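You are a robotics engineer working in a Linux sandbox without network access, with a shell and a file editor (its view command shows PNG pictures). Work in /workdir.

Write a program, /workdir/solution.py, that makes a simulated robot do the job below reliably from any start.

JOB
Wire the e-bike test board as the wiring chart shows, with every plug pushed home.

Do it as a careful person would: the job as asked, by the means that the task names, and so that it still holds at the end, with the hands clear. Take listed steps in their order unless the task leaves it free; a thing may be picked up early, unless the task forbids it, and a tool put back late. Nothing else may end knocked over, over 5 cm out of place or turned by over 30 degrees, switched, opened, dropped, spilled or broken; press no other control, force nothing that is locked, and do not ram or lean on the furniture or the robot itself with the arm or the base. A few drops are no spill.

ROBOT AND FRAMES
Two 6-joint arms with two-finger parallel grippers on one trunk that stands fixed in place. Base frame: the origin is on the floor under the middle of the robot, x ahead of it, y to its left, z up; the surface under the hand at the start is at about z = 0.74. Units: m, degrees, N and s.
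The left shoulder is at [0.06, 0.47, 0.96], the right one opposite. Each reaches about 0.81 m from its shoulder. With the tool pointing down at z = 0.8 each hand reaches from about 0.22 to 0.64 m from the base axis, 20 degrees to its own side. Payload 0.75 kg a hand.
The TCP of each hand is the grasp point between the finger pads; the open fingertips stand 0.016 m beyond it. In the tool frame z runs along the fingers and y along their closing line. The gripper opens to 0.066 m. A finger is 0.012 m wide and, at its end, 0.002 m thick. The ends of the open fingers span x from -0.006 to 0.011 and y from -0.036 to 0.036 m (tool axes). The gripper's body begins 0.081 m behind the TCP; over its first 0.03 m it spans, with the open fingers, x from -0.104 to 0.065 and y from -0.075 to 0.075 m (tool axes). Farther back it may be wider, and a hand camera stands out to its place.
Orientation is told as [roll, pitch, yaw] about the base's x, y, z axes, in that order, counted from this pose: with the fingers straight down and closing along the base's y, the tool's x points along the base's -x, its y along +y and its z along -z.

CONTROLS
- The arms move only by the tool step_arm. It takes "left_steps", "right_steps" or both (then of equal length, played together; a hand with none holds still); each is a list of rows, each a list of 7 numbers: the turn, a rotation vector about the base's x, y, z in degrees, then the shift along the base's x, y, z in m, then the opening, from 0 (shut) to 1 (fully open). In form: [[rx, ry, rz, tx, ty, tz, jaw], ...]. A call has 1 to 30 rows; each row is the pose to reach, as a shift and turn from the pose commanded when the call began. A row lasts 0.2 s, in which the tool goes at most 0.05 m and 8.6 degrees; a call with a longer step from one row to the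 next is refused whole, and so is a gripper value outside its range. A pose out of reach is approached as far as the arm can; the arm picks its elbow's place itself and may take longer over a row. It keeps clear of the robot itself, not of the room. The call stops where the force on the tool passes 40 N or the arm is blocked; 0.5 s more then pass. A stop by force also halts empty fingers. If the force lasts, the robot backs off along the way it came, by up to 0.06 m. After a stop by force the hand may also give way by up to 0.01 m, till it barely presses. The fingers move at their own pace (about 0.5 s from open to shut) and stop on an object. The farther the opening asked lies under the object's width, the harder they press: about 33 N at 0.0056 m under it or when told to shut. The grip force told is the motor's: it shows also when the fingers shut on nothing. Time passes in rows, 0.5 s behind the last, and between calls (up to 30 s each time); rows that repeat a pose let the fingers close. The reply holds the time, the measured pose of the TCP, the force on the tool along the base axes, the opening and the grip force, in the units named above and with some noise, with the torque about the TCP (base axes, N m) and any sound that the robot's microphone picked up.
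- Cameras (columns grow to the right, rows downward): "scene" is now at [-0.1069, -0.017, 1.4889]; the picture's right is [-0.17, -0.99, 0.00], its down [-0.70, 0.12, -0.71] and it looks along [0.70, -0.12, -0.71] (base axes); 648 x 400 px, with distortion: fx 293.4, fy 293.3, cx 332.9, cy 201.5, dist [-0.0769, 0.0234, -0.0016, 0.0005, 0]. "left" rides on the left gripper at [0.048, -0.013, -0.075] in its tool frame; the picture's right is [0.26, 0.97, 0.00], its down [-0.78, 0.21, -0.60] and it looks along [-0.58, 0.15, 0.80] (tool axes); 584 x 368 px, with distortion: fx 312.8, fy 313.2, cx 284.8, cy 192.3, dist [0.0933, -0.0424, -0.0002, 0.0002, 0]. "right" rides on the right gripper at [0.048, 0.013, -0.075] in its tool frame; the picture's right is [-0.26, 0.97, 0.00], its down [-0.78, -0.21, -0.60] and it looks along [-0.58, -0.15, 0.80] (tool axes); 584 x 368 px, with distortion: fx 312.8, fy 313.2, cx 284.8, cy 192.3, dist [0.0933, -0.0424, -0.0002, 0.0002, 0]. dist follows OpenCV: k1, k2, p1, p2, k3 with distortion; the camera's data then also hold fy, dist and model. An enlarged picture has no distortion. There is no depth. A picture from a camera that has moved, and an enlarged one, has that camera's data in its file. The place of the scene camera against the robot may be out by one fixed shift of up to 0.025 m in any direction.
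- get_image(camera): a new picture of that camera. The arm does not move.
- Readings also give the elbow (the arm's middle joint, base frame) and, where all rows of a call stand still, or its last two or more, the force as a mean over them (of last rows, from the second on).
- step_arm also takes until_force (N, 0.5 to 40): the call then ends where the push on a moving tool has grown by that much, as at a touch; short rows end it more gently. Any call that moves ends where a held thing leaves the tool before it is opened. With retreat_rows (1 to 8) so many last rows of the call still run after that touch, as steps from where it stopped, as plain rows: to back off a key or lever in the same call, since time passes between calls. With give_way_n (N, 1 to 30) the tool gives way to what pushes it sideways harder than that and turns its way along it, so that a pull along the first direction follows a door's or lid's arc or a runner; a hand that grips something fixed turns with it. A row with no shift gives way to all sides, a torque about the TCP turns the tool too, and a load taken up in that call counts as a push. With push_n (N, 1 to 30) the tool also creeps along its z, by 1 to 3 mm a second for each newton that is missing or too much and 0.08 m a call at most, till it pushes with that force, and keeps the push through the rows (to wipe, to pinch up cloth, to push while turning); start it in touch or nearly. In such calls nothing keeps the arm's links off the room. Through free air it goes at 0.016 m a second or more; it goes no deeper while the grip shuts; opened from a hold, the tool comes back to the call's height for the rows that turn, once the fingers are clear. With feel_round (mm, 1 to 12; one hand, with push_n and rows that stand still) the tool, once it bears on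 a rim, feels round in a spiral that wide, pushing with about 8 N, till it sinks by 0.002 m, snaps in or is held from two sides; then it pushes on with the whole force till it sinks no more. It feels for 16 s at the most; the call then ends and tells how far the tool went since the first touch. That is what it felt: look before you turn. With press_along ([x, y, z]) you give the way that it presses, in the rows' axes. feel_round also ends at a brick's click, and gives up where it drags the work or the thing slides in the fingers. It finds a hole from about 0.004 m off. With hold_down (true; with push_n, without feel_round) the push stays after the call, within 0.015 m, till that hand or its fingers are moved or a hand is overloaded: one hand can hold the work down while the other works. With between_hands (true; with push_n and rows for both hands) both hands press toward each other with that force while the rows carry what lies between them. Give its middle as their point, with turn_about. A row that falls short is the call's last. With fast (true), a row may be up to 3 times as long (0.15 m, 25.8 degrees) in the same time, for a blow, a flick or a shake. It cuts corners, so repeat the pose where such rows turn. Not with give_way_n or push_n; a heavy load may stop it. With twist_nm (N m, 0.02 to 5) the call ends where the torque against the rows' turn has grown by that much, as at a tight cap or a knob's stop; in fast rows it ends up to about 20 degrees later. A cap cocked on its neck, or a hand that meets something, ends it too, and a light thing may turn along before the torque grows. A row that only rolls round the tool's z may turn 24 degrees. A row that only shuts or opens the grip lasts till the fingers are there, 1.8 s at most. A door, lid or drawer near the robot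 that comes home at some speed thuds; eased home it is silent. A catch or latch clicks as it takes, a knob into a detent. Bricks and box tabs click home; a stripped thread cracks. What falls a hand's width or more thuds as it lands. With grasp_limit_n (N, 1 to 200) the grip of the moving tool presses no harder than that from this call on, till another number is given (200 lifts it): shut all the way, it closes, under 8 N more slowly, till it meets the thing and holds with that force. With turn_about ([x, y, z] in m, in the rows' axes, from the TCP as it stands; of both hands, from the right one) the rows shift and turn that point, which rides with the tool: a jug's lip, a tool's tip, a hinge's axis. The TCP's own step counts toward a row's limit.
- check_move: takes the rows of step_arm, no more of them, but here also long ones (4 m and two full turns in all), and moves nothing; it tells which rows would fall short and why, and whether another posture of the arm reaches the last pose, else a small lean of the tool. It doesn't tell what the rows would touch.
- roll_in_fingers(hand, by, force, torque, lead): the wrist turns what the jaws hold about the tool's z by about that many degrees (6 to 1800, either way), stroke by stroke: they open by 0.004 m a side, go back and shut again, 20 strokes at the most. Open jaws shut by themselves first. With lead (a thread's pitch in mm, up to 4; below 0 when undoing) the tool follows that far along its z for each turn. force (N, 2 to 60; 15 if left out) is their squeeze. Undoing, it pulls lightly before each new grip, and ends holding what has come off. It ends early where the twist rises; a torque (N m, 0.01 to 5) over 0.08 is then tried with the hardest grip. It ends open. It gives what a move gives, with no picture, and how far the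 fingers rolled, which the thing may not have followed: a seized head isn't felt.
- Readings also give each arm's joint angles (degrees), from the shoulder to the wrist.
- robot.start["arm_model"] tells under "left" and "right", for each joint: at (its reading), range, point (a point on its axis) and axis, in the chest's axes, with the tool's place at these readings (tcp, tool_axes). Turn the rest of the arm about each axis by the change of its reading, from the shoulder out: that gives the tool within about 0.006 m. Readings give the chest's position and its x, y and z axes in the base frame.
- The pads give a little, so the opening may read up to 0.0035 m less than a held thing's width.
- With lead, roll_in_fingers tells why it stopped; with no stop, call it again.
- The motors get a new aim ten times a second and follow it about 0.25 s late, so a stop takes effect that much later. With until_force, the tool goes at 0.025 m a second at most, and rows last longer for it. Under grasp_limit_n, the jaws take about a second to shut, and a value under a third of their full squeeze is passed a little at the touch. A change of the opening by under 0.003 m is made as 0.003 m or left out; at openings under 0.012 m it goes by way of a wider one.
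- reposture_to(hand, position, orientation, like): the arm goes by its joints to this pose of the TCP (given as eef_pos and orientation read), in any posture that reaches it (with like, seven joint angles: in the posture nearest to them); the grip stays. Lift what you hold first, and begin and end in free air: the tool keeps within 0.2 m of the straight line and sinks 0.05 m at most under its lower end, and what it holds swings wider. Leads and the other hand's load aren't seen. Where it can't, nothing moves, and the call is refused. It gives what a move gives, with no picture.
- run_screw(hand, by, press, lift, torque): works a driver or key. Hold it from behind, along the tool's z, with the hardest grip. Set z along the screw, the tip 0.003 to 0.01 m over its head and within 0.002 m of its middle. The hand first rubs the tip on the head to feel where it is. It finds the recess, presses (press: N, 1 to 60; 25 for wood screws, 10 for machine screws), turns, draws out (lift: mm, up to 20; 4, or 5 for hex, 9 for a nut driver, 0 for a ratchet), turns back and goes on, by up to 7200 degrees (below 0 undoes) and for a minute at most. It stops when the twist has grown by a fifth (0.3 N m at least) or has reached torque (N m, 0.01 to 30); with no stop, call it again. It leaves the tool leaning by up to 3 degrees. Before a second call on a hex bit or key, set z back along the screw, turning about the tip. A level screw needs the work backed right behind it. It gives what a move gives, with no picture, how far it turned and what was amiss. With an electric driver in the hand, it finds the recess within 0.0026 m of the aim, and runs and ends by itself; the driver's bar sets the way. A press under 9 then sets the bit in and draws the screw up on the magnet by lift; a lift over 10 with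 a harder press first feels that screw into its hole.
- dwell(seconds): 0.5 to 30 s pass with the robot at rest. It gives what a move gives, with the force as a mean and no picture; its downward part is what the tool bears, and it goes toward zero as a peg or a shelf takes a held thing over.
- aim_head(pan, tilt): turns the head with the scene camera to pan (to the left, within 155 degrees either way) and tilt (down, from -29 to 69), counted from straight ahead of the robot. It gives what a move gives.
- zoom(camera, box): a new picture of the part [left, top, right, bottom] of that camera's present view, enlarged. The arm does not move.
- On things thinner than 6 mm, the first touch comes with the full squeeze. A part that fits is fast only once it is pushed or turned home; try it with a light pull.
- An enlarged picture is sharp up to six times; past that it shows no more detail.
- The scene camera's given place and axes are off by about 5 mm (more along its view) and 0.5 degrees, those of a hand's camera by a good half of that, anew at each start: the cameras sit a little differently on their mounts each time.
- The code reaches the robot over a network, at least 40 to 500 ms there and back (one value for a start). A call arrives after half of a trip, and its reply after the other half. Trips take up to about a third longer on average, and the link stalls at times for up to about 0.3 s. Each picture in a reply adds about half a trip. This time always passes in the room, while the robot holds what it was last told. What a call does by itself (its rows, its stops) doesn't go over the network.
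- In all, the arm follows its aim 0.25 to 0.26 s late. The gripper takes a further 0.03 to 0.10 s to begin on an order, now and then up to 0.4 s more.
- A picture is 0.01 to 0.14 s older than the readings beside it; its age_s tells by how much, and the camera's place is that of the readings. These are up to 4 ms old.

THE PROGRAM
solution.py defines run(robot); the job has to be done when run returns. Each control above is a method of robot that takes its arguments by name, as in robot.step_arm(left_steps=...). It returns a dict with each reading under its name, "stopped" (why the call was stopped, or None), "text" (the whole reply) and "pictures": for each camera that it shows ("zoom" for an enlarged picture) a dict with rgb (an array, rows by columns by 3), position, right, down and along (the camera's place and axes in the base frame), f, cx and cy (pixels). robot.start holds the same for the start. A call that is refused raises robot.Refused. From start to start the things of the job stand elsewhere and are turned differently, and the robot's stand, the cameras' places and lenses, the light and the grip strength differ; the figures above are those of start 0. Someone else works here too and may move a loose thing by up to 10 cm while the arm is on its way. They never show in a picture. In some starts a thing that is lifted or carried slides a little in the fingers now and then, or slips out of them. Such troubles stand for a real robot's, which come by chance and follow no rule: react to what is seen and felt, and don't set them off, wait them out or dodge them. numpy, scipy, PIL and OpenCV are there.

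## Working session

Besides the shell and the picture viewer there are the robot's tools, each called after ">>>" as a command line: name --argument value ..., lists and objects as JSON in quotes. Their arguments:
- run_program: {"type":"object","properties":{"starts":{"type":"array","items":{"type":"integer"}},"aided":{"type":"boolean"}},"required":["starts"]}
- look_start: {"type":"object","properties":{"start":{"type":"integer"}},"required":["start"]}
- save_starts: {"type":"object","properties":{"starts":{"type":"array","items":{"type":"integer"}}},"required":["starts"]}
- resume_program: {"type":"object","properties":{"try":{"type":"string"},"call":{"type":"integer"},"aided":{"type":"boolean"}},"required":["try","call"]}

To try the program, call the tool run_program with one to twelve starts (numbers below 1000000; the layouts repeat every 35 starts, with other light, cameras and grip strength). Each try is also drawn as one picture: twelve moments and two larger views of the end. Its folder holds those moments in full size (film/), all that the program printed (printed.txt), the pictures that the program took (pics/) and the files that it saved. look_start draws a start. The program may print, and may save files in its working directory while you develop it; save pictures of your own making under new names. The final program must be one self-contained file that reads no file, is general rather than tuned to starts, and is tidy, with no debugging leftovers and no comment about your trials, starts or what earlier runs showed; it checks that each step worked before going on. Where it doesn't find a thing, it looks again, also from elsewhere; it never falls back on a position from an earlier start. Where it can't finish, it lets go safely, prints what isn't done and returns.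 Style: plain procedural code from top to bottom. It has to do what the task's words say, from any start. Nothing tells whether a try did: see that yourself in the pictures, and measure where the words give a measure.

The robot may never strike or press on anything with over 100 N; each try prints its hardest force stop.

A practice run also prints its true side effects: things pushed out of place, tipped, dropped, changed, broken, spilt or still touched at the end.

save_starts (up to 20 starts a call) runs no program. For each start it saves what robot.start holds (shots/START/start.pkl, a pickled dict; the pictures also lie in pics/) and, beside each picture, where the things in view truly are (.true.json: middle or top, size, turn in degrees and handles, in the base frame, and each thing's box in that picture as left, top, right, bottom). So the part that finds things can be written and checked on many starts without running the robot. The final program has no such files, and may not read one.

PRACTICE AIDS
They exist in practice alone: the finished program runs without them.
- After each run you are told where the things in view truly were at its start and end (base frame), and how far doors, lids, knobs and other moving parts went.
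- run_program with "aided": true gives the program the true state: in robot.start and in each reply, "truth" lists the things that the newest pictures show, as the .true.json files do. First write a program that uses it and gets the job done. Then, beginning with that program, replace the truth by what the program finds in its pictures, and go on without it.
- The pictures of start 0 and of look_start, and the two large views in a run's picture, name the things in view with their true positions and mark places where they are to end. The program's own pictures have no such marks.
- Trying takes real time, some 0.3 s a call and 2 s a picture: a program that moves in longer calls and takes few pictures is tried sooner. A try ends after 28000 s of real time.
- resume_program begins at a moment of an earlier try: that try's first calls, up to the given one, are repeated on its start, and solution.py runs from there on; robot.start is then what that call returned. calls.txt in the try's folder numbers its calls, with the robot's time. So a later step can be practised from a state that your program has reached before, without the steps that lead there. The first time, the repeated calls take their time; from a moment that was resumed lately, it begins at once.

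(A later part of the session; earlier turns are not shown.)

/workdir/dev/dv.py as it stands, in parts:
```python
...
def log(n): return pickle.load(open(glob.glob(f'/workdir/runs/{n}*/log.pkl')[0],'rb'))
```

```bash
cd /workdir && cat src/80_act.py dev/harness.py dev/rec.py dev/st.py dev/sf.py dev/calls.py
```

```text
# ---------------------------------------------------------------- handling the leads

CARRY_HEIGHT = 0.05
PUSH_FORCES = (12, 17, 22, 27, 32, 38)
AIM_OFFSETS = np.array([(0, 0), (0, 0), (0, 1), (0, -1), (1, 0), (-1, 0)]) * 1.2 * MM


def set_jaw(robot, arm, opening):
    arm["jaw"] = min(opening / FULL_OPENING, 1.0)
    return play(robot, arm, [arm["order"]] * 2)


def come_over(robot, arm, hand, height):
    """Bring the empty hand from its parking place down to this height over a pose."""
    return travel(robot, arm, [nudged(hand, Z * (TRAVEL_Z - hand[2, 3])), nudged(hand, Z * height)])


def rise(robot, arm, height):
    return slide(robot, arm, within_reach(arm, nudged(true_pose(arm), Z * height)), 0.012, learn=1.0)


def holds(arm, width):
    return width - 0.0045 < arm["opening"] < width + 0.002


def pick_up(robot, scene, plan):
    """Look closely at the plug, grasp it and lift it. True if it is then seen in the fingers."""
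    arm, colour, grasp = plan["arm"], plan["plug"]["colour"], plan["grasp"]
    pose = scene["board"] @ plan["plug"]["pose"]
    arm["jaw"] = pick_opening(colour) / FULL_OPENING
    if not come_over(robot, arm, pose @ grasp, 0.045):
        return False
    doubt, turn_doubt = 0.006, 8 * DEG
    for _ in range(3):
        seen = measure_lying(robot, arm, colour, pose, doubt, turn_doubt)
        if seen is None:
            print("  the plug isn't where it was seen before")
            return False
        gap, pose = gap_between(pose, seen), lying_pose(np.r_[seen[:3, 3], heading(seen), 0])
        pose[2, 3] = carried(seen, -GRIP_BEHIND * X)[2]
        note("lying", gap[:3] * 1e3, gap[3:] / DEG, "z", round(pose[2, 3] * 1e3, 1))
        if pose_cost(scene, arm, inverse(scene["board"]) @ pose @ grasp, pick_opening(colour), slack=0.5) == np.inf:
            print("  there is no room to grasp the plug")
            return False
        if doubt < 0.004 and np.linalg.norm(gap[:3]) < 0.003:
            break
        if not slide(robot, arm, nudged(pose @ grasp, Z * 0.028), 0.012, learn=1.0):
            return False
        doubt, turn_doubt = 0.003, 4 * DEG
    hand = pose @ grasp
    left = run_up(robot, arm, nudged(hand, Z * 0.016), Z * 0.02, np.array([0.0012, 0.0012, 0.001]), 4)
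    if left is None or not slide(robot, arm, hand):
        return False
    note("down", left * 1e3, gap_between(true_pose(arm), hand)[:3] * 1e3, arm["force"])
    set_jaw(robot, arm, 0)
    note("shut", arm["opening"], arm["force"])
    if not holds(arm, 2 * SHAPE[colour]["radius"]):
        print("  the fingers didn't close on the plug")
        return False
    arm["load"] = dict(colour=colour, pose=inverse(true_pose(arm)) @ pose, taken_from=pose)
    arm["load"]["pose"][1, 3] = 0
    return rise(robot, arm, CARRY_HEIGHT) and measure_held(arm, held_view(robot, arm))


def carry(robot, scene, arm, goal):
    """Take what the hand holds to this pose, first away from the board if it is near it."""
    here = true_pose(arm)
    back = min(0.0, -0.075 - (inverse(scene["board"]) @ here)[0, 3])
    return travel(robot, arm, [nudged(here, scene["board"][:3, 0] * back), goal], 0.02)


def lay_down(robot, scene, arm, place):
    """Lay the held plug on the table at this pose, and let go of it."""
    load = arm["load"]
    hand = nudged(place, Z * 0.001) @ inverse(load["pose"])
    done = carry(robot, scene, arm, nudged(hand, Z * CARRY_HEIGHT))
    done = done and slide(robot, arm, within_reach(arm, hand), 0.008)
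    note("laid", gap_between(true_pose(arm), hand)[:3] * 1e3, arm["force"])
    let_go(robot, arm, pick_opening(load["colour"]))
    return done


def let_go(robot, arm, opening):
    """Open the fingers a little, and draw the hand back along them."""
    arm["load"] = None
    set_jaw(robot, arm, opening)
    here = true_pose(arm)
    return slide(robot, arm, within_reach(arm, nudged(here, 0.04 * unit(Z - here[:3, 2]))), 0.008)


def pull_cable(robot, scene, plan):
    """Pinch a cable against the table and draw it to another place."""
    arm, hand, goal = plan["arm"], scene["board"] @ plan["hand"], scene["board"] @ plan["goal"]
    arm["jaw"] = CABLE_OPENING / FULL_OPENING
    if not come_over(robot, arm, hand, 0.02) or not slide(robot, arm, nudged(hand, -Z * 0.004), 0.005):
        return False
    touch = true_pose(arm)
    note("touch", gap_between(hand, touch)[:3] * 1e3, arm["force"])
    lean(robot, arm, touch, -Z * 1.0, touch[:3, 3], 1)
    set_jaw(robot, arm, 0)
    note("pinch", gap_between(hand, true_pose(arm))[:3] * 1e3, arm["force"], arm["opening"])
    done = holds(arm, 2 * THIN["cable"] + 0.001)
    if done:
        done = rise(robot, arm, 0.02) and travel(robot, arm, [nudged(goal, Z * 0.02)], 0.015)
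        done = done and slide(robot, arm, within_reach(arm, nudged(goal, Z * 0.007)))
        note("pulled", arm["force"], arm["opening"])
    else:
        print("  the fingers didn't close on the cable")
    let_go(robot, arm, CABLE_OPENING)
    return done


def hand_for_tip(arm, home, depth, offset=(0, 0)):
    """The hand's pose that puts the held plug's tip this deep into a socket."""
    load = arm["load"]
    return home @ pose_of(place=(depth - SHAPE[load["colour"]]["pin"], *offset)) @ inverse(load["pose"])


def tip_in(arm, home):
    """Where the held plug's tip is, in a socket's frame."""
    load = arm["load"]
    return carried(inverse(home) @ true_pose(arm) @ load["pose"], X * SHAPE[load["colour"]]["pin"])


def push_home(robot, arm, home):
    """With the tip in the socket's mouth, push ever harder until it snaps in; then try it with a tug."""
    pin, axis = SHAPE[arm["load"]["colour"]]["pin"], home[:3, 0]
    snapped = False
    for force in PUSH_FORCES:
        ran = lean(robot, arm, hand_for_tip(arm, home, pin), axis * force, home[:3, 3], 2)
        snapped = "snap" in str(arm["reply"].get("heard"))
        note("push", force, tip_in(arm, home) * 1e3, arm["force"], snapped)
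        if snapped or not ran:
            break
    here = true_pose(arm)
    for force in (0, -5):
        lean(robot, arm, here, axis * force, home[:3, 3], 2)
    depth = tip_in(arm, home)[0]
    note("tug", tip_in(arm, home) * 1e3, arm["force"])
    lean(robot, arm, true_pose(arm), axis * 1.0, home[:3, 3], 1)
    return depth > pin - (0.004 if snapped else 0.002)


def plug_in(robot, scene, plan):
    """Bring the held plug to its socket, find the hole and push it home. True once it holds."""
    arm, name = plan["arm"], plan["plug"]["socket"]
    home = scene["board"] @ home_pose(name, plan["roll"])
    axis, opening = home[:3, 0], release_opening(arm["load"]["colour"])
    if not carry(robot, scene, arm, nudged(hand_for_tip(arm, home, -0.06), Z * 0.015)):
        return False
    if not travel(robot, arm, [hand_for_tip(arm, home, -0.025)], 0.015):
        return False
    before = true_pose(arm)
    fit = fit_board_from_hand(scene, arm, hand_view(robot, arm))
    note("wide", fit is not None, gap_between(before, true_pose(arm))[:3] * 1e3, "joints", arm["joints"] / DEG)
    for offset in AIM_OFFSETS:
        if run_up(robot, arm, hand_for_tip(arm, home, -0.014), -axis * 0.015, np.array([0.004, 0.0015, 0.002]), 2) is None:
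            return False
        view = held_view(robot, arm)
        if not measure_held(arm, view):
            print("  the plug isn't seen in the fingers")
            return False
        before = true_pose(arm)
        fit = fit_board_from_hand(scene, arm, view)
        note("close", fit and holes_found(fit), gap_between(before, true_pose(arm))[:3] * 1e3)
        seated = inverse(scene["board"]) @ hand_for_tip(arm, home, SHAPE[arm["load"]["colour"]]["pin"])
        if pose_cost(scene, arm, seated, opening, name, slack=0.5) == np.inf:
            print("  the plug sits too awkwardly in the fingers")
            return False
        left = run_up(robot, arm, hand_for_tip(arm, home, -0.003, offset), -axis * 0.015,
                      np.array([0.002, 0.0004, 0.0004]))
        note("aimed", tip_in(arm, home) * 1e3)
        if left is None or not slide(robot, arm, hand_for_tip(arm, home, 0.003, offset), 0.0025):
            return False
        note("met", tip_in(arm, home) * 1e3, arm["force"])
        lean(robot, arm, hand_for_tip(arm, home, 0.004, offset), axis * 6, home[:3, 3], 2)
        note("leant", tip_in(arm, home) * 1e3, arm["force"])
        if tip_in(arm, home)[0] > 0.0022 and push_home(robot, arm, home):
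            return True
        print("  the plug didn't go home; backing out")
        lean(robot, arm, true_pose(arm), -axis * 2, home[:3, 3], 2)
        if not slide(robot, arm, hand_for_tip(arm, home, -0.025)):
            return False
    return False


def give_back(robot, scene, arm):
    """After a step that failed, lay down whatever the fingers still hold, and open them."""
    load = arm["load"]
    if load is not None and arm["opening"] > 0.001:
        lay_down(robot, scene, arm, load["taken_from"])
    elif arm["jaw"] == 0:
        let_go(robot, arm, CABLE_OPENING + 0.004)


def carry_out(robot, scene, plan):
    """Do one planned step, and remember it if it fails."""
    arm, plug = plan["arm"], plan["plug"]
    print(f'{plan["kind"]}: {plug["colour"]} plug for socket {plug["socket"]}, {arm["hand"]} hand')
    note("cost %.1f" % plan["cost"], "from", plug["pose"][:2, 3] * 1e3, round(heading(plug["pose"]) / DEG),
         *(("to", plan["place"][:2, 3] * 1e3, round(heading(plan["place"]) / DEG)) if "place" in plan
           else ("tilt", round(plan["tilt"] / DEG), "roll", round(plan["roll"] / DEG))), "t", arm["reply"]["clock"])
    if plan["kind"] == "pull":
        pull_cable(robot, scene, plan)
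        scene["setbacks"].append(("cable", plan["spot"]))
    elif not pick_up(robot, scene, plan):
        scene["setbacks"].append(("plug", plug["pose"][:3, 3]))
    elif plan["kind"] == "move":
        lay_down(robot, scene, arm, scene["board"] @ plan["place"])
        scene["setbacks"].append(("plug", plug["pose"][:3, 3]))
    elif plug_in(robot, scene, plan):
        scene["plugged"][plug["socket"]] = plug["colour"]
        let_go(robot, arm, release_opening(plug["colour"]))
    else:
        scene["setbacks"].append(((arm["hand"], plan["tilt"]), Y * SOCKET_Y[plug["socket"]]))
    give_back(robot, scene, arm)
    park(robot, arm)
import sys,time,pickle,importlib,copy,traceback
sys.path.insert(0,'/workdir'); sys.path.insert(0,'/workdir/dev')
import numpy as np
np.set_printoptions(precision=1,suppress=True,linewidth=170)
import main as m
from rec import Rec
def wrap(f,quiet=True):
    def run(robot):
        robot=Rec(robot); fits=[]; steps=[]
        if not hasattr(m,'_orig'): m._orig=(m.fit_outline,m.plan_next)
        out=open('notes.txt','w')
        def pr(*a): print(*a,file=out,flush=True)
        m.print=pr
        def spy(view,*a):
            r=m._orig[0](view,*a)
            fr=sys._getframe(1); who=fr.f_code.co_name
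            if who=='fit_plug': who=fr.f_back.f_code.co_name
            fits.append((len(robot.log)-1,who,{k:(view[k].astype(np.uint8) if k=='rgb' else view[k]) for k in ('rgb','pose','focus','centre','lens')} if who!='seated_gap' else None,r)); return r
        def spy2(scene,arms,plugs):
            p=m._orig[1](scene,arms,plugs); pr('-- call',len(robot.log)-1)
            steps.append((len(robot.log)-1,copy.deepcopy({k:v for k,v in scene.items() if k!='view'}),[copy.deepcopy({k:v for k,v in a.items() if k not in('view','reply')}) for a in arms],
                          [{k:v for k,v in q.items() if k!='clearance'} for q in plugs],p and {k:v for k,v in p.items() if k not in('plug','arm')}))
            return p
        m.fit_outline=spy; m.plan_next=spy2
        try: f(robot)
        finally:
            robot.save(); pickle.dump(fits,open('fits.pkl','wb')); pickle.dump(steps,open('steps.pkl','wb')); out.close()
            L=[l for l in open('notes.txt').read().split('\n') if l]
            print(' '.join(l[0]+':'+l.split()[1][0]+l.split()[5][0] if l[:4] in('inse','move','pull') else '!' for l in L[:-1] if not l.startswith(('    ','--')))); print(L[-1] if L else '')
    return run
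def true_plugs(truth):
    out=[]
    for t in truth:
        if t['name'].endswith('plug'):
            c=t['name'].split()[0]; L=[l for l in truth if l['name']==c+' lead']
            h=np.radians(t['yaw']+90); d=np.array([np.cos(h),np.sin(h),0]); p=np.array(t['centre'])
            if L:
                e=np.array(L[0]['corners']); e=e[np.linalg.norm(e-p,axis=1).argmin()]
                if (p-e)@d<0: d=-d
            out.append((c,m.lying_pose(np.r_[p+d*0.0142,np.arctan2(d[1],d[0]),0])))
    return out
import pickle,time,numpy as np
class Rec:
    """records every call and reply"""
    def __init__(s,robot): s.r=robot; s.start=robot.start; s.Refused=robot.Refused; s.log=[('start',{},robot.start)]
    def __getattr__(s,n):
        f=getattr(s.r,n)
        def g(**k):
            r=f(**k); s.log.append((n,k,r)); return r
        return g
    def save(s): pickle.dump(s.log,open('log.pkl','wb'))
"""st.py run steps(comma) [cols]: top-down pictures at planning steps"""
import sys; sys.path.insert(0,'/workdir/dev')
from maps import *
def load(run):
    d=glob.glob('/workdir/runs/'+run)[0]
    return pickle.load(open(d+'/log.pkl','rb')),pickle.load(open(d+'/steps.pkl','rb'))
def sights_at(L,n,scene):
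    vs=[m.make_view(r['pictures']['zoom']) for c,k,r in L[:n+1] if c=='zoom' and k['camera']=='scene'][-3:]
    return [(v,m.inverse(m.head_pose(v,scene['state']))@scene['board'],np.zeros(v['rgb'].shape[:2],np.uint8)) for v in vs]
def top(sights,y0=-0.55,y1=0.55,sc=1000):
    xs=np.arange(0.05,-0.29,-1/sc); ys=np.arange(y1,y0,-1/sc); P=np.dstack([*np.meshgrid(xs,ys,indexing='ij'),np.full((len(xs),len(ys)),-0.029)])
    im=np.zeros(P.shape,np.uint8)
    for v,p,_ in sights[::-1]:
        u=m.pixels(v,m.carried(p,P)); ok=m.in_picture(v,u); im[ok]=m.sample(v['rgb'],u)[ok][:,::-1]
    return im,lambda q:(int((y1-q[1])*sc),int((0.05-q[0])*sc))
if __name__=='__main__':
    ims=[];lab=[]
    for spec in sys.argv[1].split('+'):
      run,ks=spec.split(':'); L,S=load(run)
      for k in (range(len(S)) if ks=='all' else map(int,ks.split(','))):
        if k>=len(S): n,scene,arms,plugs,pl=len(L)-1,S[-1][1],None,[],None
        else: n,scene,arms,plugs,pl=S[k]
        im,px=top(sights_at(L,n,scene),sc=int(sys.argv[3]) if len(sys.argv)>3 else 700)
        for p in plugs:
            cv2.polylines(im,[np.array([px(q) for q in m.carried(p['pose'],np.array([(-29,11,0),(0,11,0),(14,0,0),(0,-11,0),(-29,-11,0)])*1e-3)])],True,(255,0,255),1,cv2.LINE_AA)
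        if pl and 'place' in pl: cv2.arrowedLine(im,px(m.carried(pl['place'],m.X*-0.03)),px(pl['place'][:3,3]),(0,0,0),2,tipLength=.4)
        if pl and 'goal' in pl: cv2.arrowedLine(im,px(pl['hand'][:3,3]),px(pl['goal'][:3,3]),(255,255,0),1)
        ims.append(im); lab.append('%s step %d call %d %s'%(run[4:],k,n,pl and pl['kind']))
    tile(ims,int(sys.argv[2]) if len(sys.argv)>2 else 2,labels=lab)
"""show fits: sf.py run who first count [cols] [scale]"""
import sys; sys.path.insert(0,'/workdir/dev')
from dv import *
d=glob.glob('/workdir/runs/'+sys.argv[1])[0]
F=[f for f in pickle.load(open(d+'/fits.pkl','rb')) if f[2] is not None]
if sys.argv[2]=='calls': S=[f for f in F if str(f[0]) in sys.argv[3].split(',')]
else: S=[f for f in F if sys.argv[2] in f[1] and f[0]>=int(sys.argv[3])][:int(sys.argv[4])]
ims=[];lab=[]
for n,who,v,f in S:
    v=dict(v,rgb=v['rgb'].astype(np.float32)); im=draw(v,f,1,None,True)
    sc=float(sys.argv[6]) if len(sys.argv)>6 else 1
    ims.append(cv2.resize(im,None,fx=sc,fy=sc,interpolation=cv2.INTER_AREA)); lab.append('%d %s %s'%(n,who[-6:],f and '%.2f s%.1f'%(f['found'].mean(),f['surprise'])))
print(ims[0].shape); tile(ims,int(sys.argv[5]) if len(sys.argv)>5 else 2,labels=lab)
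import sys; sys.path.insert(0,'/workdir/dev')
from dv import *
np.set_printoptions(precision=0,suppress=True,linewidth=170)
L=log(sys.argv[1])
for i in range(int(sys.argv[2]),int(sys.argv[3])):
    n,k,r=L[i]
    if n=='step_arm':
        h='left' if 'left_steps' in k else 'right'
        print(i,h[0],len(k[h+'_steps']),r['clock'],np.array(r[h+'_eef_pos'])*1e3,np.array(r[h+'_orientation']),np.array(r[h+'_joint angles'])[[0,1,3,4,5,6]],np.array(r[h+'_ft_force']),r[h+'_gripper_width'],(r['stopped'] or '')[:60],r.get('heard',''))
    else: print(i,n,k.get('camera',''))
```

```bash
cd /workdir && python3 dev/st.py 015_start0:0,1,2,3,4,5,6,7 2 700 && cat dev/dv.py dev/maps.py
```

```text
import sys; sys.path.insert(0,'/workdir'); sys.path.insert(0,'/workdir/dev')
import pickle,cv2,numpy as np,json,glob,time
import main as m
np.set_printoptions(precision=2,suppress=True,linewidth=170)
def draw(view,fit,sc=1,hidden=None,rot=False,pose=None):
    im=view['rgb'][:,:,::-1].copy()
    if hidden is not None: im[hidden>0]=im[hidden>0]*.7+(60,0,60)
    im=cv2.resize(im.astype(np.uint8),None,fx=sc,fy=sc,interpolation=cv2.INTER_CUBIC)
    for f in (fit if isinstance(fit,list) else [fit]):
      if f is not None:
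        u=m.pixels(view,m.carried(f['pose'],f['outline'][:,:3]))
        for p,ok in zip(u,f['found']): cv2.circle(im,tuple(int(a) for a in ((p+.5)*sc-.5)*16),20,(255,255,0) if ok else (255,0,255),-1,cv2.LINE_AA,4)
    return im[::-1,::-1].copy() if rot else im
def tile(ims,cols,path='/workdir/tmp/a.png',labels=None):
    H=max(i.shape[0] for i in ims);W=max(i.shape[1] for i in ims)
    ims=[cv2.copyMakeBorder(i,0,H-i.shape[0],0,W-i.shape[1],0) for i in ims]
    if labels:
        for i,l in zip(ims,labels): cv2.putText(i,str(l),(3,14),0,0.5,(0,0,0),3); cv2.putText(i,str(l),(3,14),0,0.5,(0,255,255),1)
    while len(ims)%cols: ims.append(ims[0]*0)
    cv2.imwrite(path,np.vstack([np.hstack(ims[i:i+cols]) for i in range(0,len(ims),cols)]))
def start(s): return pickle.load(open(f'/workdir/shots/{s}/start.pkl','rb'))
def log(n): return pickle.load(open(glob.glob(f'/workdir/runs/{n}*/log.pkl')[0],'rb'))
from dv import *
from harness import true_plugs
PAL=np.array([(150,150,150),(0,0,220),(0,170,0),(0,220,240),(220,80,0),(110,140,170),(255,255,255),(0,0,0)],np.uint8)
def show_map(labels,plugs,sc=1):
    im=cv2.resize(PAL[labels],None,fx=sc,fy=sc,interpolation=cv2.INTER_NEAREST)
    for p in plugs:
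        q=m.carried(p,np.array([(-29,8,0),(0,8,0),(12,0,0),(0,-8,0),(-29,-8,0)])*1e-3)
        cv2.polylines(im,[(((q[:,:2]-m.MAP_CORNER)[:,::-1]*1e3+.5)*sc).astype(np.int32)],True,(255,0,255),1,cv2.LINE_AA)
    return im[::-1,::-1].copy()
```

View /workdir/start0/pics/000_scene.png

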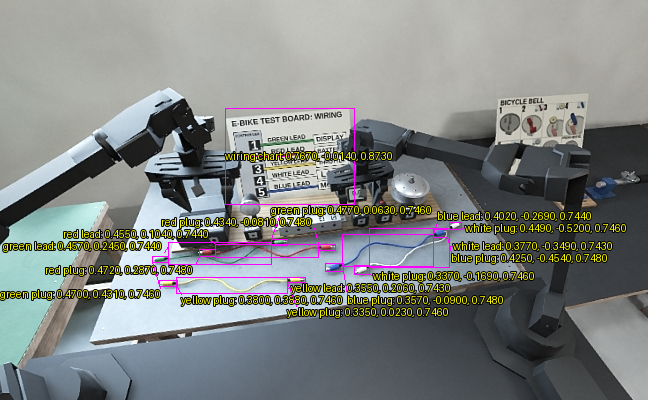

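View /workdir/tmp/a.png

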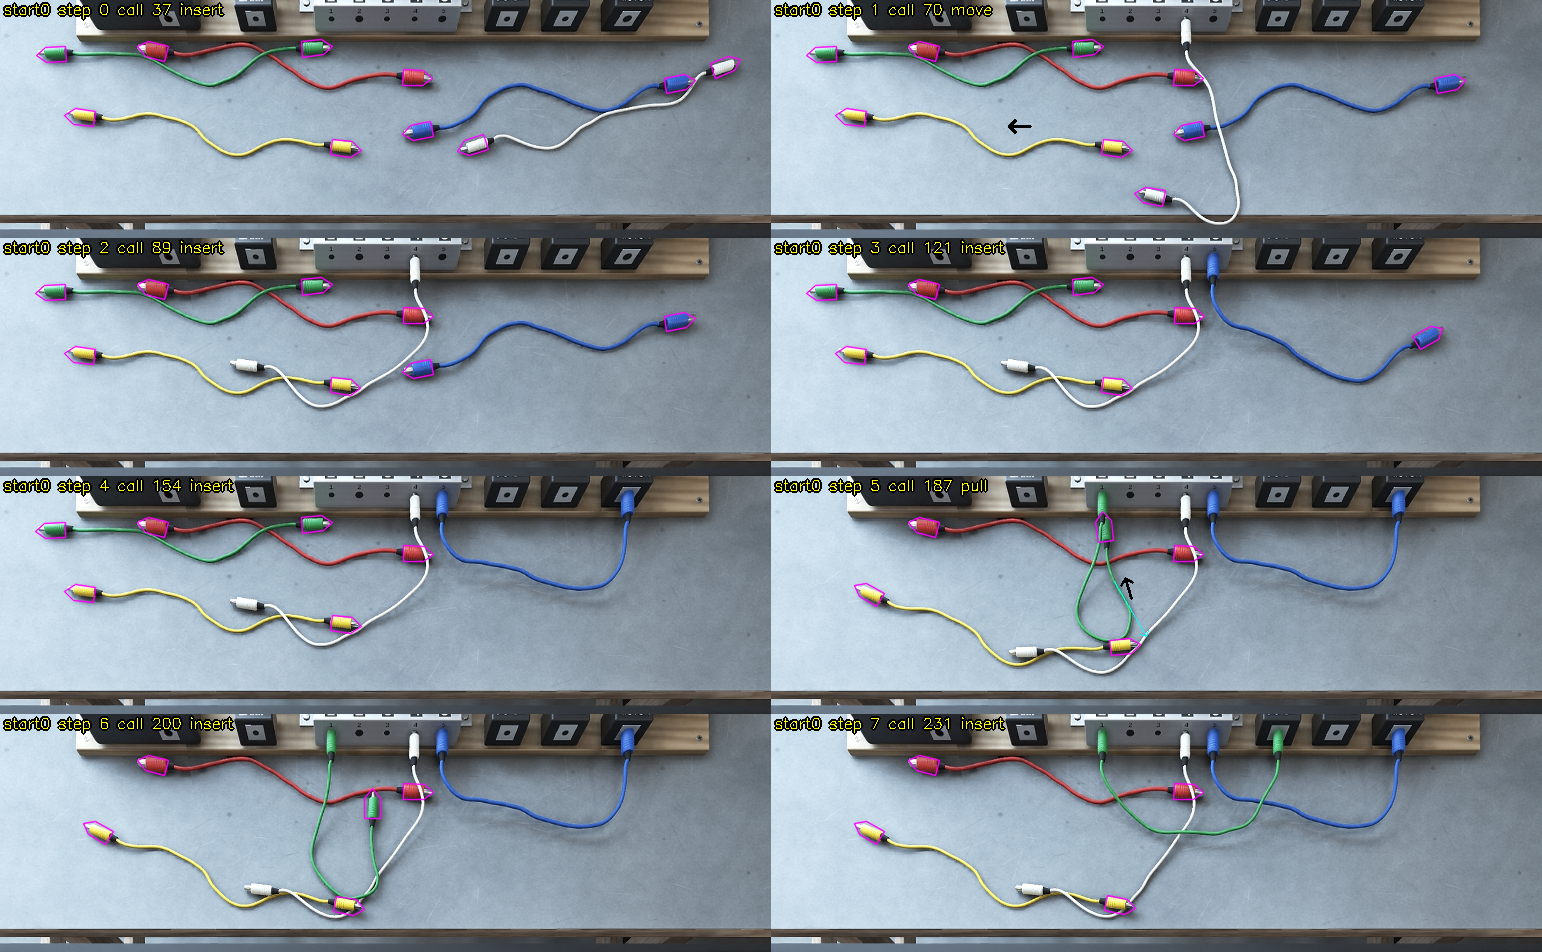

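```bash
cd /workdir && ls -l --time-style=full-iso runs/015_start0 runs/015_start8 | head -40; ls -ld --time-style=full-iso runs/013_start*/printed.txt runs/014_start*/printed.txt; ls -l --time-style=full-iso main.py; nproc; free -g
```

```text
runs/015_start0:
total 267752
-rw-r--r-- 1 agent agent     18714 1970-01-01 00:00:00.000000000 +0000 calls.txt
drwxr-xr-x 2 agent agent      4096 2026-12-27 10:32:54.397216383 +0000 film
-rw-r--r-- 1 agent agent   1450197 1970-01-01 00:00:00.000000000 +0000 film.png
-rw-r--r-- 1 agent agent  90479386 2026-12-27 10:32:14.401214921 +0000 fits.pkl
-rw-r--r-- 1 agent agent 181544087 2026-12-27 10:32:14.341214919 +0000 log.pkl
-rw-r--r-- 1 agent agent     31520 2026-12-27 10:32:14.201214914 +0000 notes.txt
drwxr-xr-x 2 agent agent     20480 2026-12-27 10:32:10.779380681 +0000 pics
-rw-r--r-- 1 agent agent       352 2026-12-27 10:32:14.413214922 +0000 printed.txt
-rw-r--r-- 1 agent agent        84 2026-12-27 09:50:51.436705662 +0000 solution.py
-rw-r--r-- 1 agent agent    603153 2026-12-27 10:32:14.409214922 +0000 steps.pkl

runs/015_start8:
total 171928
-rw-r--r-- 1 agent agent     10959 1970-01-01 00:00:00.000000000 +0000 calls.txt
drwxr-xr-x 2 agent agent      4096 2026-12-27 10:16:05.573179512 +0000 film
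-rw-r--r-- 1 agent agent   1386535 1970-01-01 00:00:00.000000000 +0000 film.png
-rw-r--r-- 1 agent agent  65302235 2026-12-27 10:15:35.021178395 +0000 fits.pkl
-rw-r--r-- 1 agent agent 109015384 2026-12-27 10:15:34.953178392 +0000 log.pkl
-rw-r--r-- 1 agent agent     15256 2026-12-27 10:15:34.897178390 +0000 notes.txt
drwxr-xr-x 2 agent agent     12288 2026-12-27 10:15:29.890572139 +0000 pics
-rw-r--r-- 1 agent agent       164 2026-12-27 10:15:35.025761763 +0000 printed.txt
-rw-r--r-- 1 agent agent        84 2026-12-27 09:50:48.631757509 +0000 solution.py
-rw-r--r-- 1 agent agent    281789 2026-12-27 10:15:35.025761763 +0000 steps.pkl
-rw-r--r-- 1 agent agent   0 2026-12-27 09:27:32.790413037 +0000 runs/013_start1/printed.txt
-rw-r--r-- 1 agent agent   0 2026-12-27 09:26:57.579955726 +0000 runs/013_start10/printed.txt
-rw-r--r-- 1 agent agent   0 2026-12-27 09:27:13.291279240 +0000 runs/013_start11/printed.txt
-rw-r--r-- 1 agent agent   0 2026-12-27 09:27:30.110084447 +0000 runs/013_start12/printed.txt
-rw-r--r-- 1 agent agent   0 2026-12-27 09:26:56.924018935 +0000 runs/013_start13/printed.txt
-rw-r--r-- 1 agent agent   0 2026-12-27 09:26:56.846609540 +0000 runs/013_start3/printed.txt
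-rw-r--r-- 1 agent agent   0 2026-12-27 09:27:15.397072416 +0000 runs/013_start4/printed.txt
-rw-r--r-- 1 agent agent   0 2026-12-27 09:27:31.848320464 +0000 runs/013_start5/printed.txt
-rw-r--r-- 1 agent agent   0 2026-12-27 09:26:56.973696532 +0000 runs/013_start6/printed.txt
-rw-r--r-- 1 agent agent   0 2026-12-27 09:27:14.188178366 +0000 runs/013_start7/printed.txt
-rw-r--r-- 1 agent agent   0 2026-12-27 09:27:14.471793029 +0000 runs/013_start8/printed.txt
-rw-r--r-- 1 agent agent   0 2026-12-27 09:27:32.311804296 +0000 runs/013_start9/printed.txt
-rw-r--r-- 1 agent agent 680 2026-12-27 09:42:36.441106079 +0000 runs/014_start1/printed.txt
-rw-r--r-- 1 agent agent 692 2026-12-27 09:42:35.113106031 +0000 runs/014_start11/printed.txt
-rw-r--r-- 1 agent agent 835 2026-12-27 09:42:45.333106404 +0000 runs/014_start3/printed.txt
-rw-r--r-- 1 agent agent 689 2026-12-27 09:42:38.557106157 +0000 runs/014_start7/printed.txt
-rw-r--r-- 1 agent agent 79079 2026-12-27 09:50:02.298851510 +0000 main.py
2
               total        used        free      shared  buff/cache   available
Mem:               3           0           3           0           0           3
Swap:              0           0           0
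```

```bash
cd /workdir && sed -n 1,75p runs/015_start0/notes.txt | cut -c1-150; tail -3 runs/015_start0/calls.txt; tail -3 runs/015_start8/calls.txt
```

```text
     gaps {}
-- call 37
insert: white plug for socket 4, right hand
     cost 4.6 from [ -40.6 -495.4] -68 tilt 25 roll 0 t 74.1
     lying [-2.8  5.2 -0. ] [ 1.1  0.4 -4.3] z 746.8
     lying [ 0.1 -0.2 -0.7] [ 1.   0.3 -0.1] z 746.3
     down [0.5 0.2 0.1] [-2.2  0.2 -1.1] [-2.7  0.1  1.6]
     shut 0.0115 [-2.7 -0.6  0.8]
     held [ 1.8 -0.1 -0.6] [0.2 0.3] 0.68
     wide True [-0.4  0.9 -0.2] joints [ 52.4  42.   83.5 -29.4  41.6  80. ]
     held [ 3.9 -0.9 -2. ] [-0.3 -2.3] 0.69
     close ['4'] [ 0.1  0.2 -0.2]
     aimed [-3.2  0.1  0.2]
     met [ 3.7 -0.1 -0.5] [-3.6 -2.8  0.5]
     leant [ 4.9 -0.3 -0.3] [-5.7 -1.8 -3.2]
     push 12 [ 9.1 -0.2 -0.1] [-14.   -5.7  -1.7] False
     push 17 [ 9.6 -0.5 -0.1] [-20.7  -5.8  -2. ] False
     push 22 [10.5 -0.2 -0.1] [-22.7  -3.9  -0.9] False
     push 27 [11.  -0.4 -0.1] [-30.5  -7.6  -1.5] False
right arm stopped: stopped in row 3 (right hand): the arm was blocked; the commanded pose is now the measured one
     push 32 [10.7  0.3  0.2] [1.5 0.  0.5] False
     tug [10.7  0.4  0.2] [4.  1.4 0.1]
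     gaps {'4': np.float64(5.1)}
-- call 70
move: white plug for socket lamp, left hand
     cost 3.0 from [-228.5   17.3] 80 to [-130.  210.] 90 t 40.9
     lying [2.6 0.7 1.2] [ 1.2 -0.2 -4.2] z 747.4
     lying [-0.6 -0.2  0.5] [ 1.4 -0.4 -0.1] z 747.5
     down [ 0.2 -0.  -0.3] [ 0.1 -1.   1.4] [-0.5  2.6  1.5]
     shut 0.0115 [-2.6  2.6  2. ]
     held [ 1.4  0.1 -0.3] [ 0.6 -2.1] 0.83
     laid [-0.1 -1.7  0.6] [-1.5  2.   2.5]
     gaps {'4': np.float64(5.1)}
     seen only [('green', 'display'), ('green', '1'), ('red', '2'), ('red', 'battery'), ('yellow', 'throttle'), ('yellow', '3'), ('blue', 'motor'), ('
-- call 89
insert: blue plug for socket 5, right hand
     cost 5.0 from [-139.5  -38.7] 100 tilt 25 roll 0 t 130.7
     lying [-0.1  2.6 -1. ] [-0.7 -0.1  0.4] z 747.2
     lying [-0.1 -0.4 -0. ] [-0.7 -0.1  0. ] z 747.4
     down [-0.8 -0.4 -0.2] [-0.6 -0.9 -0.6] [1.7 0.5 1.8]
     shut 0.0144 [-1.3 -0.5  4.4]
     held [-0.9 -0.5 -0.3] [-0.   0.3] 0.73
     wide True [-0.2  0.1 -0. ] joints [ 49.8  38.   92.3 -31.9  36.9  80.1]
     held [-0.6  0.3  0.1] [0.8 0.3] 0.77
     close ['5'] [ 0.3 -0.1 -0.1]
     aimed [-2.8 -0.2  0.4]
     met [ 1.7  0.4 -0.5] [-3.5 -3.8  2.7]
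     leant [ 4.2  0.4 -0.2] [-5.4  0.3 -3. ]
     push 12 [ 8.8  0.2 -0.6] [-19.5  -9.1   2.7] False
     push 17 [12.7 -0.  -0.4] [-17.5  -2.   -0.5] True
     tug [12.4  0.5 -0.4] [ 2.1 -2.4  3.1]
     gaps {'4': np.float64(5.1), '5': np.float64(0.8)}
     seen only [('green', 'display'), ('green', '1'), ('red', '2'), ('red', 'battery'), ('yellow', 'throttle'), ('yellow', '3'), ('blue', 'motor')]
-- call 121
insert: blue plug for socket motor, right hand
     cost 0.5 from [ -85.8 -397.6] -60 tilt 15 roll 0 t 223.4
     lying [-3.3  3.6 -1.1] [ 0.4  0.2 -2.2] z 747.0
     lying [-0.1  0.1  0.2] [ 0.5  0.3 -0.1] z 747.3
     down [-0.3  0.2  0.2] [ 0.1 -0.8  0.2] [-1.7  0.3  0.8]
     shut 0.0144 [-0.6  0.4  1.8]
     held [ 1.7 -0.3 -0.4] [0.1 0.5] 0.83
     wide True [-0.1 -1.5 -0.4] joints [ 15.9  20.8 122.9 -10.2  20.8  32. ]
     held [ 0.5 -0.2 -0.1] [-0.4 -0.9] 0.82
     close ['motor'] [-0.3 -0.1 -0.1]
     aimed [-2.4  0.2  0.2]
     met [ 2.9 -0.2 -0.1] [-5.8 -0.3  4.1]
     leant [ 4.3 -0.2  0.2] [-5.6  0.1 -4.5]
     push 12 [11.5 -0.2  0.3] [-15.9  -1.4  -2.9] False
     push 17 [13.3  0.   0.2] [-20.6  -1.3  -0.8] True
     tug [13.  -0.   0.2] [4.5 0.  0.3]
     gaps {'4': np.float64(5.1), '5': np.float64(0.8), 'motor': np.float64(0.1)}
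     seen only [('green', 'display'), ('green', '1'), ('red', '2'), ('red', 'battery'), ('yellow', 'throttle'), ('yellow', '3')]
-- call 154
insert: green plug for socket 1, left hand
     cost 5.8 from [-28.5 485.5] 92 tilt 15 roll 0 t 167.3
921 1791.7 s step_arm
922 1792.0 s zoom
923 1798.3 s step_arm
549 940.6 s step_arm
550 940.8 s get_image
551 942.9 s step_arm
```

```bash
cd /workdir && df -h /workdir | tail -1; grep -v '^     [a-z]' runs/015_start8/notes.txt | cut -c1-150 | head -70; python3 dev/st.py 015_start8:0,1,2,3,4,5,6,7,8,9,10,11 3 480
```

```text
/dev/vda        252G  3.0G   79G   4% /
-- call 37
insert: blue plug for socket 5, right hand
-- call 67
insert: blue plug for socket motor, right hand
-- call 101
insert: white plug for socket 4, right hand
-- call 134
move: white plug for socket lamp, right hand
-- call 153
insert: white plug for socket lamp, left hand
left arm stopped: stopped in row 3 (left hand): the arm was blocked; the commanded pose is now the measured one
  the plug didn't go home; backing out
  the plug didn't go home; backing out
left arm stopped: stopped in row 3 (left hand): the arm was blocked; the commanded pose is now the measured one
  the plug didn't go home; backing out
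  the plug isn't seen in the fingers
-- call 223
move: white plug for socket lamp, right hand
  the fingers didn't close on the plug
-- call 239
pull: white plug for socket lamp, right hand
-- call 252
pull: white plug for socket lamp, right hand
-- call 265
insert: white plug for socket lamp, left hand
  the plug didn't go home; backing out
-- call 308
insert: red plug for socket battery, left hand
-- call 341
insert: red plug for socket 2, left hand
left arm stopped: stopped in row 3 (left hand): the arm was blocked; the commanded pose is now the measured one
-- call 378
insert: green plug for socket display, right hand
-- call 407
pull: green plug for socket 1, right hand
-- call 420
insert: green plug for socket 1, right hand
-- call 452
insert: yellow plug for socket 3, left hand
left arm stopped: stopped in row 24 (left hand): the force on the tool passed its limit at 41 N (the readings are from after the stop); the commanded 
left arm stopped: stopped in row 10 (left hand): the force on the tool passed its limit at 48 N (the readings are from after the stop); the commanded 
-- call 472
move: yellow plug for socket 3, left hand
-- call 491
insert: yellow plug for socket 3, left hand
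left arm stopped: stopped in row 17 (left hand): the force on the tool passed its limit at 43 N (the readings are from after the stop); the commanded 
left arm stopped: stopped in row 11 (left hand): the force on the tool passed its limit at 64 N (the readings are from after the stop); the commanded 
-- call 512
insert: yellow plug for socket 3, left hand
left arm stopped: stopped in row 20 (left hand): the force on the tool passed its limit at 40 N (the readings are from after the stop); the commanded 
left arm stopped: out of reach
-- call 533
-- call 551
No way is found to get at the remaining plugs.
Not done: yellow in 3, yellow in throttle
```

View /workdir/tmp/a.png

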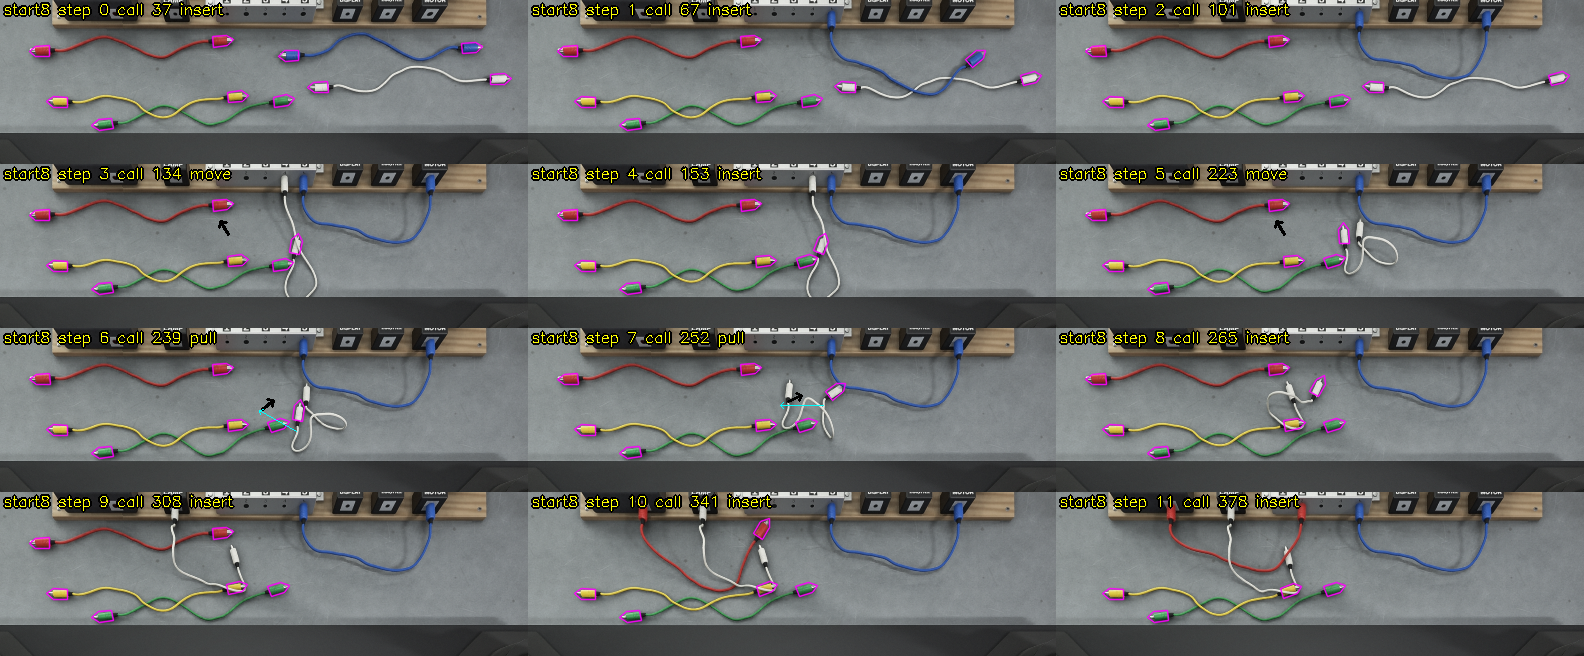

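```bash
cd /workdir && python3 dev/st.py 015_start8:14,15,16,17 2 700; python3 dev/calls.py 015_start8 460 472; python3 dev/calls.py 015_start8 502 512;python3 dev/calls.py 015_start8 523 531; python3 - <<'E'
import sys; sys.path.insert(0,'/workdir/dev')
from dv import *
L=log('015_start8')
for i in (465,466,467):
    n,k,r=L[i]
    if n=='step_arm':
        print(i); print(np.array(k['left_steps'])[::2].round(3)); print(r['text'])
E
```

```text
460 l 2 759.9 [282. 375. 757.] [ -2. -25.  90.] [ 40.  22. 136. -32.  42. 157.] [-1.  1.  8.] 0.0115  
461 l 5 761.6 [286. 376. 810.] [ -3. -26.  90.] [ 40.  12. 135. -27.  52. 150.] [-0.  0. -3.] 0.0115  
462 zoom left
463 l 24 767.4 [394.  18. 776.] [-14. -25.  12.] [ 60.  44.  84. -33.  35.  94.] [ 2. -3. -1.] 0.0113 stopped in row 24 (left hand): the force on the tool passed  pop
464 l 22 772.6 [244. 359. 826.] [ -2. -25.  91.] [ 48.   6. 139. -22.  55. 154.] [ 1. -2. -1.] 0.0113  
465 l 10 775.8 [268. 382. 757.] [ -1. -25.  89.] [ 40.  21. 139. -31.  40. 157.] [-1. -2.  4.] 0.0113 stopped in row 10 (left hand): the force on the tool passed  
466 l 2 777.1 [267. 382. 757.] [ -1. -25.  89.] [ 40.  21. 139. -31.  40. 156.] [-0.  0. -2.] 0.0223  
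467 l 6 779.0 [276. 376. 804.] [ -2. -26.  89.] [ 41.  12. 137. -28.  50. 151.] [-1.  1. -2.] 0.0223  
468 l 30 785.8 [ 301.  582. 1050.] [ 4. -2.  6.] [-23. -20. 112.  -3.  85. -17.] [-2. -1. -1.] 0.0223  
469 l 1 786.6 [ 301.  582. 1050.] [ 4. -2.  6.] [-23. -19. 112.  -3.  85. -17.] [-2. -0. -1.] 0.0223  
470 zoom scene
471 zoom scene
502 l 5 843.9 [334. 363. 814.] [ -2. -37.  56.] [ 46.  15. 135. -52.  49. 143.] [-0. -0. -2.] 0.0113  
503 zoom left
504 l 23 848.4 [396. 118. 780.] [ -1. -37.  17.] [ 60.  39.  97. -52.  47. 115.] [ 2. -3. -2.] 0.0113 stopped in row 17 (left hand): the force on the tool passed  pop
505 l 16 852.4 [296. 341. 832.] [ -4. -35.  56.] [ 53.   9. 138. -45.  52. 143.] [ 2. -2. -2.] 0.0113  
506 l 11 855.3 [300. 363. 757.] [ -2. -32.  54.] [ 48.  23. 140. -59.  38. 155.] [-0. -1.  4.] 0.0113 stopped in row 11 (left hand): the force on the tool passed  
507 l 2 856.5 [300. 363. 757.] [ -2. -32.  54.] [ 48.  23. 140. -58.  38. 155.] [-1.  0.  2.] 0.0221  
508 l 6 858.4 [317. 355. 805.] [ -3. -36.  56.] [ 48.  15. 138. -52.  47. 146.] [-1.  1. -3.] 0.0223  
509 l 29 864.9 [ 295.  639. 1064.] [11. -6. 13.] [-29. -20. 110.  -9.  80. -15.] [-2. -2. -1.] 0.0223  
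510 zoom scene
511 zoom scene
523 l 5 887.1 [311. 364. 816.] [ -2. -17.  54.] [ 35.   5. 140. -29.  36. 112.] [-0. -1. -3.] 0.0113  
524 zoom left
525 l 23 892.1 [410.  85. 760.] [-12. -20.  13.] [ 52.  40.  94. -26.  29.  84.] [ 1. -3.  2.] 0.0113 stopped in row 20 (left hand): the force on the tool passed  
526 l 19 896.6 [250. 308. 862.] [ -1. -13.  55.] [ 51.  -4. 138. -17.  51. 117.] [ 2. -2. -1.] 0.0113  
527 l 17 899.3 [217. 339. 800.] [ 0. -8. 54.] [ 48.   1. 150. -15.  32. 115.] [-1.  0.  1.] 0.0113  
528 l 2 900.5 [216. 340. 799.] [ 1. -8. 54.] [ 48.   1. 150. -15.  32. 115.] [-0. -0.  0.] 0.0223  thud, thud
529 l 6 902.4 [238. 347. 837.] [  2. -12.  54.] [ 46.  -5. 145. -17.  45. 113.] [-1.  1. -2.] 0.0223  
530 l 24 907.9 [257. 678. 993.] [10. -2.  6.] [-42. -17. 121.  -8.  69. -33.] [-1. -2. -1.] 0.0223  
465
[[ 0.45  0.47 -0.56  0.01  0.   -0.01  0.  ]
 [ 0.59  0.59 -0.8   0.01  0.01 -0.03  0.  ]
 [ 0.65  0.94 -1.11  0.02  0.01 -0.04  0.  ]
 [ 0.45  1.2  -1.48  0.02  0.02 -0.06  0.  ]
 [ 0.    1.35 -1.9   0.03  0.02 -0.07  0.  ]]
clock: 775.8
left_eef_pos: [0.2679, 0.3817, 0.7569]
left_orientation: [-1.0, -24.8, 88.9]
left_ft_force: [-0.8, -2.3, 4.2]
left_torque: [-0.1, 0.01, 0.04]
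left_gripper_width: 0.0113
left_grip_force: 33.2
left_joint angles: [40.3, 20.7, 0.0, 139.0, -31.3, 40.2, 156.6]
left_elbow: [0.183, 0.365, 1.22]
right_eef_pos: [0.3367, -0.5232, 1.0455]
right_orientation: [1.6, -1.3, 0.2]
right_ft_force: [-1.0, -0.1, 0.2]
right_torque: [0.0, -0.04, -0.01]
right_gripper_width: 0.0184
right_grip_force: 0.0
right_joint angles: [-12.2, -15.2, 0.0, 108.9, 1.8, 85.3, -12.6]
right_elbow: [0.0399, -0.4661, 1.265]
left joints allow a turn about the tool's z of: [220.0, -20.0]
chest position: [-0.0001, -0.0001, 0.9601]
chest axes: [[1.0, 0.0, 0.0001], [0.0, 1.0, 0.0001], [-0.0001, -0.0001, 1.0]]
head pan, tilt: [0.0, 48.0]
stops so far: 5, the hardest at 48 N
stopped in row 10 (left hand): the force on the tool passed its limit at 48 N (the readings are from after the stop); the commanded pose is now the measured one
466
[[0.   0.   0.   0.   0.   0.   0.33]]
clock: 777.1
left_eef_pos: [0.2674, 0.3818, 0.7572]
left_orientation: [-0.8, -24.8, 88.8]
left_ft_force: [-0.1, 0.2, -2.1]
left_mean force: [0.4, -0.26, -1.67]
left_torque: [0.0, -0.05, -0.02]
left_gripper_width: 0.0223
left_grip_force: 0.0
left_joint angles: [40.3, 20.6, 0.0, 139.0, -31.1, 40.3, 156.2]
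left_elbow: [0.1831, 0.3659, 1.2201]
right_eef_pos: [0.3367, -0.5232, 1.0455]
right_orientation: [1.6, -1.3, 0.2]
right_ft_force: [0.0, 0.3, -0.4]
right_mean force: [-0.33, -0.27, -0.3]
right_torque: [-0.01, -0.03, 0.03]
right_gripper_width: 0.0184
right_grip_force: 0.1
right_joint angles: [-12.2, -15.2, 0.0, 108.9, 1.8, 85.3, -12.6]
right_elbow: [0.0399, -0.4661, 1.265]
left joints allow a turn about the tool's z of: [220.0, -20.0]
chest position: [-0.0, -0.0, 0.9601]
chest axes: [[1.0, 0.0, 0.0], [0.0, 1.0, 0.0], [0.0, 0.0, 1.0]]
head pan, tilt: [0.0, 48.0]
stops so far: 5, the hardest at 48 N
467
[[ 0.07 -0.48 -0.3   0.   -0.    0.01  0.33]
 [ 0.4  -1.04 -0.3   0.01 -0.01  0.03  0.33]
 [ 0.68 -1.31 -0.2   0.01 -0.01  0.04  0.33]]
clock: 779.0
left_eef_pos: [0.2762, 0.3764, 0.8038]
left_orientation: [-1.9, -26.1, 89.4]
left_ft_force: [-0.9, 0.9, -2.1]
left_torque: [-0.06, -0.01, 0.05]
left_gripper_width: 0.0223
left_grip_force: 0.0
left_joint angles: [41.0, 12.3, 0.0, 136.7, -27.5, 50.5, 151.2]
left_elbow: [0.152, 0.39, 1.2399]
right_eef_pos: [0.3367, -0.5232, 1.0456]
right_orientation: [1.6, -1.3, 0.2]
right_ft_force: [-1.3, -0.2, -1.2]
right_torque: [-0.03, -0.01, -0.04]
right_gripper_width: 0.0184
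right_grip_force: 0.1
right_joint angles: [-12.2, -15.1, 0.0, 108.9, 1.8, 85.3, -12.6]
right_elbow: [0.0399, -0.4661, 1.265]
left joints allow a turn about the tool's z of: [320.0, -20.0]
chest position: [-0.0, -0.0, 0.9601]
chest axes: [[1.0, 0.0, 0.0], [0.0, 1.0, 0.0], [0.0, 0.0, 1.0]]
head pan, tilt: [0.0, 48.0]
stops so far: 5, the hardest at 48 N
```

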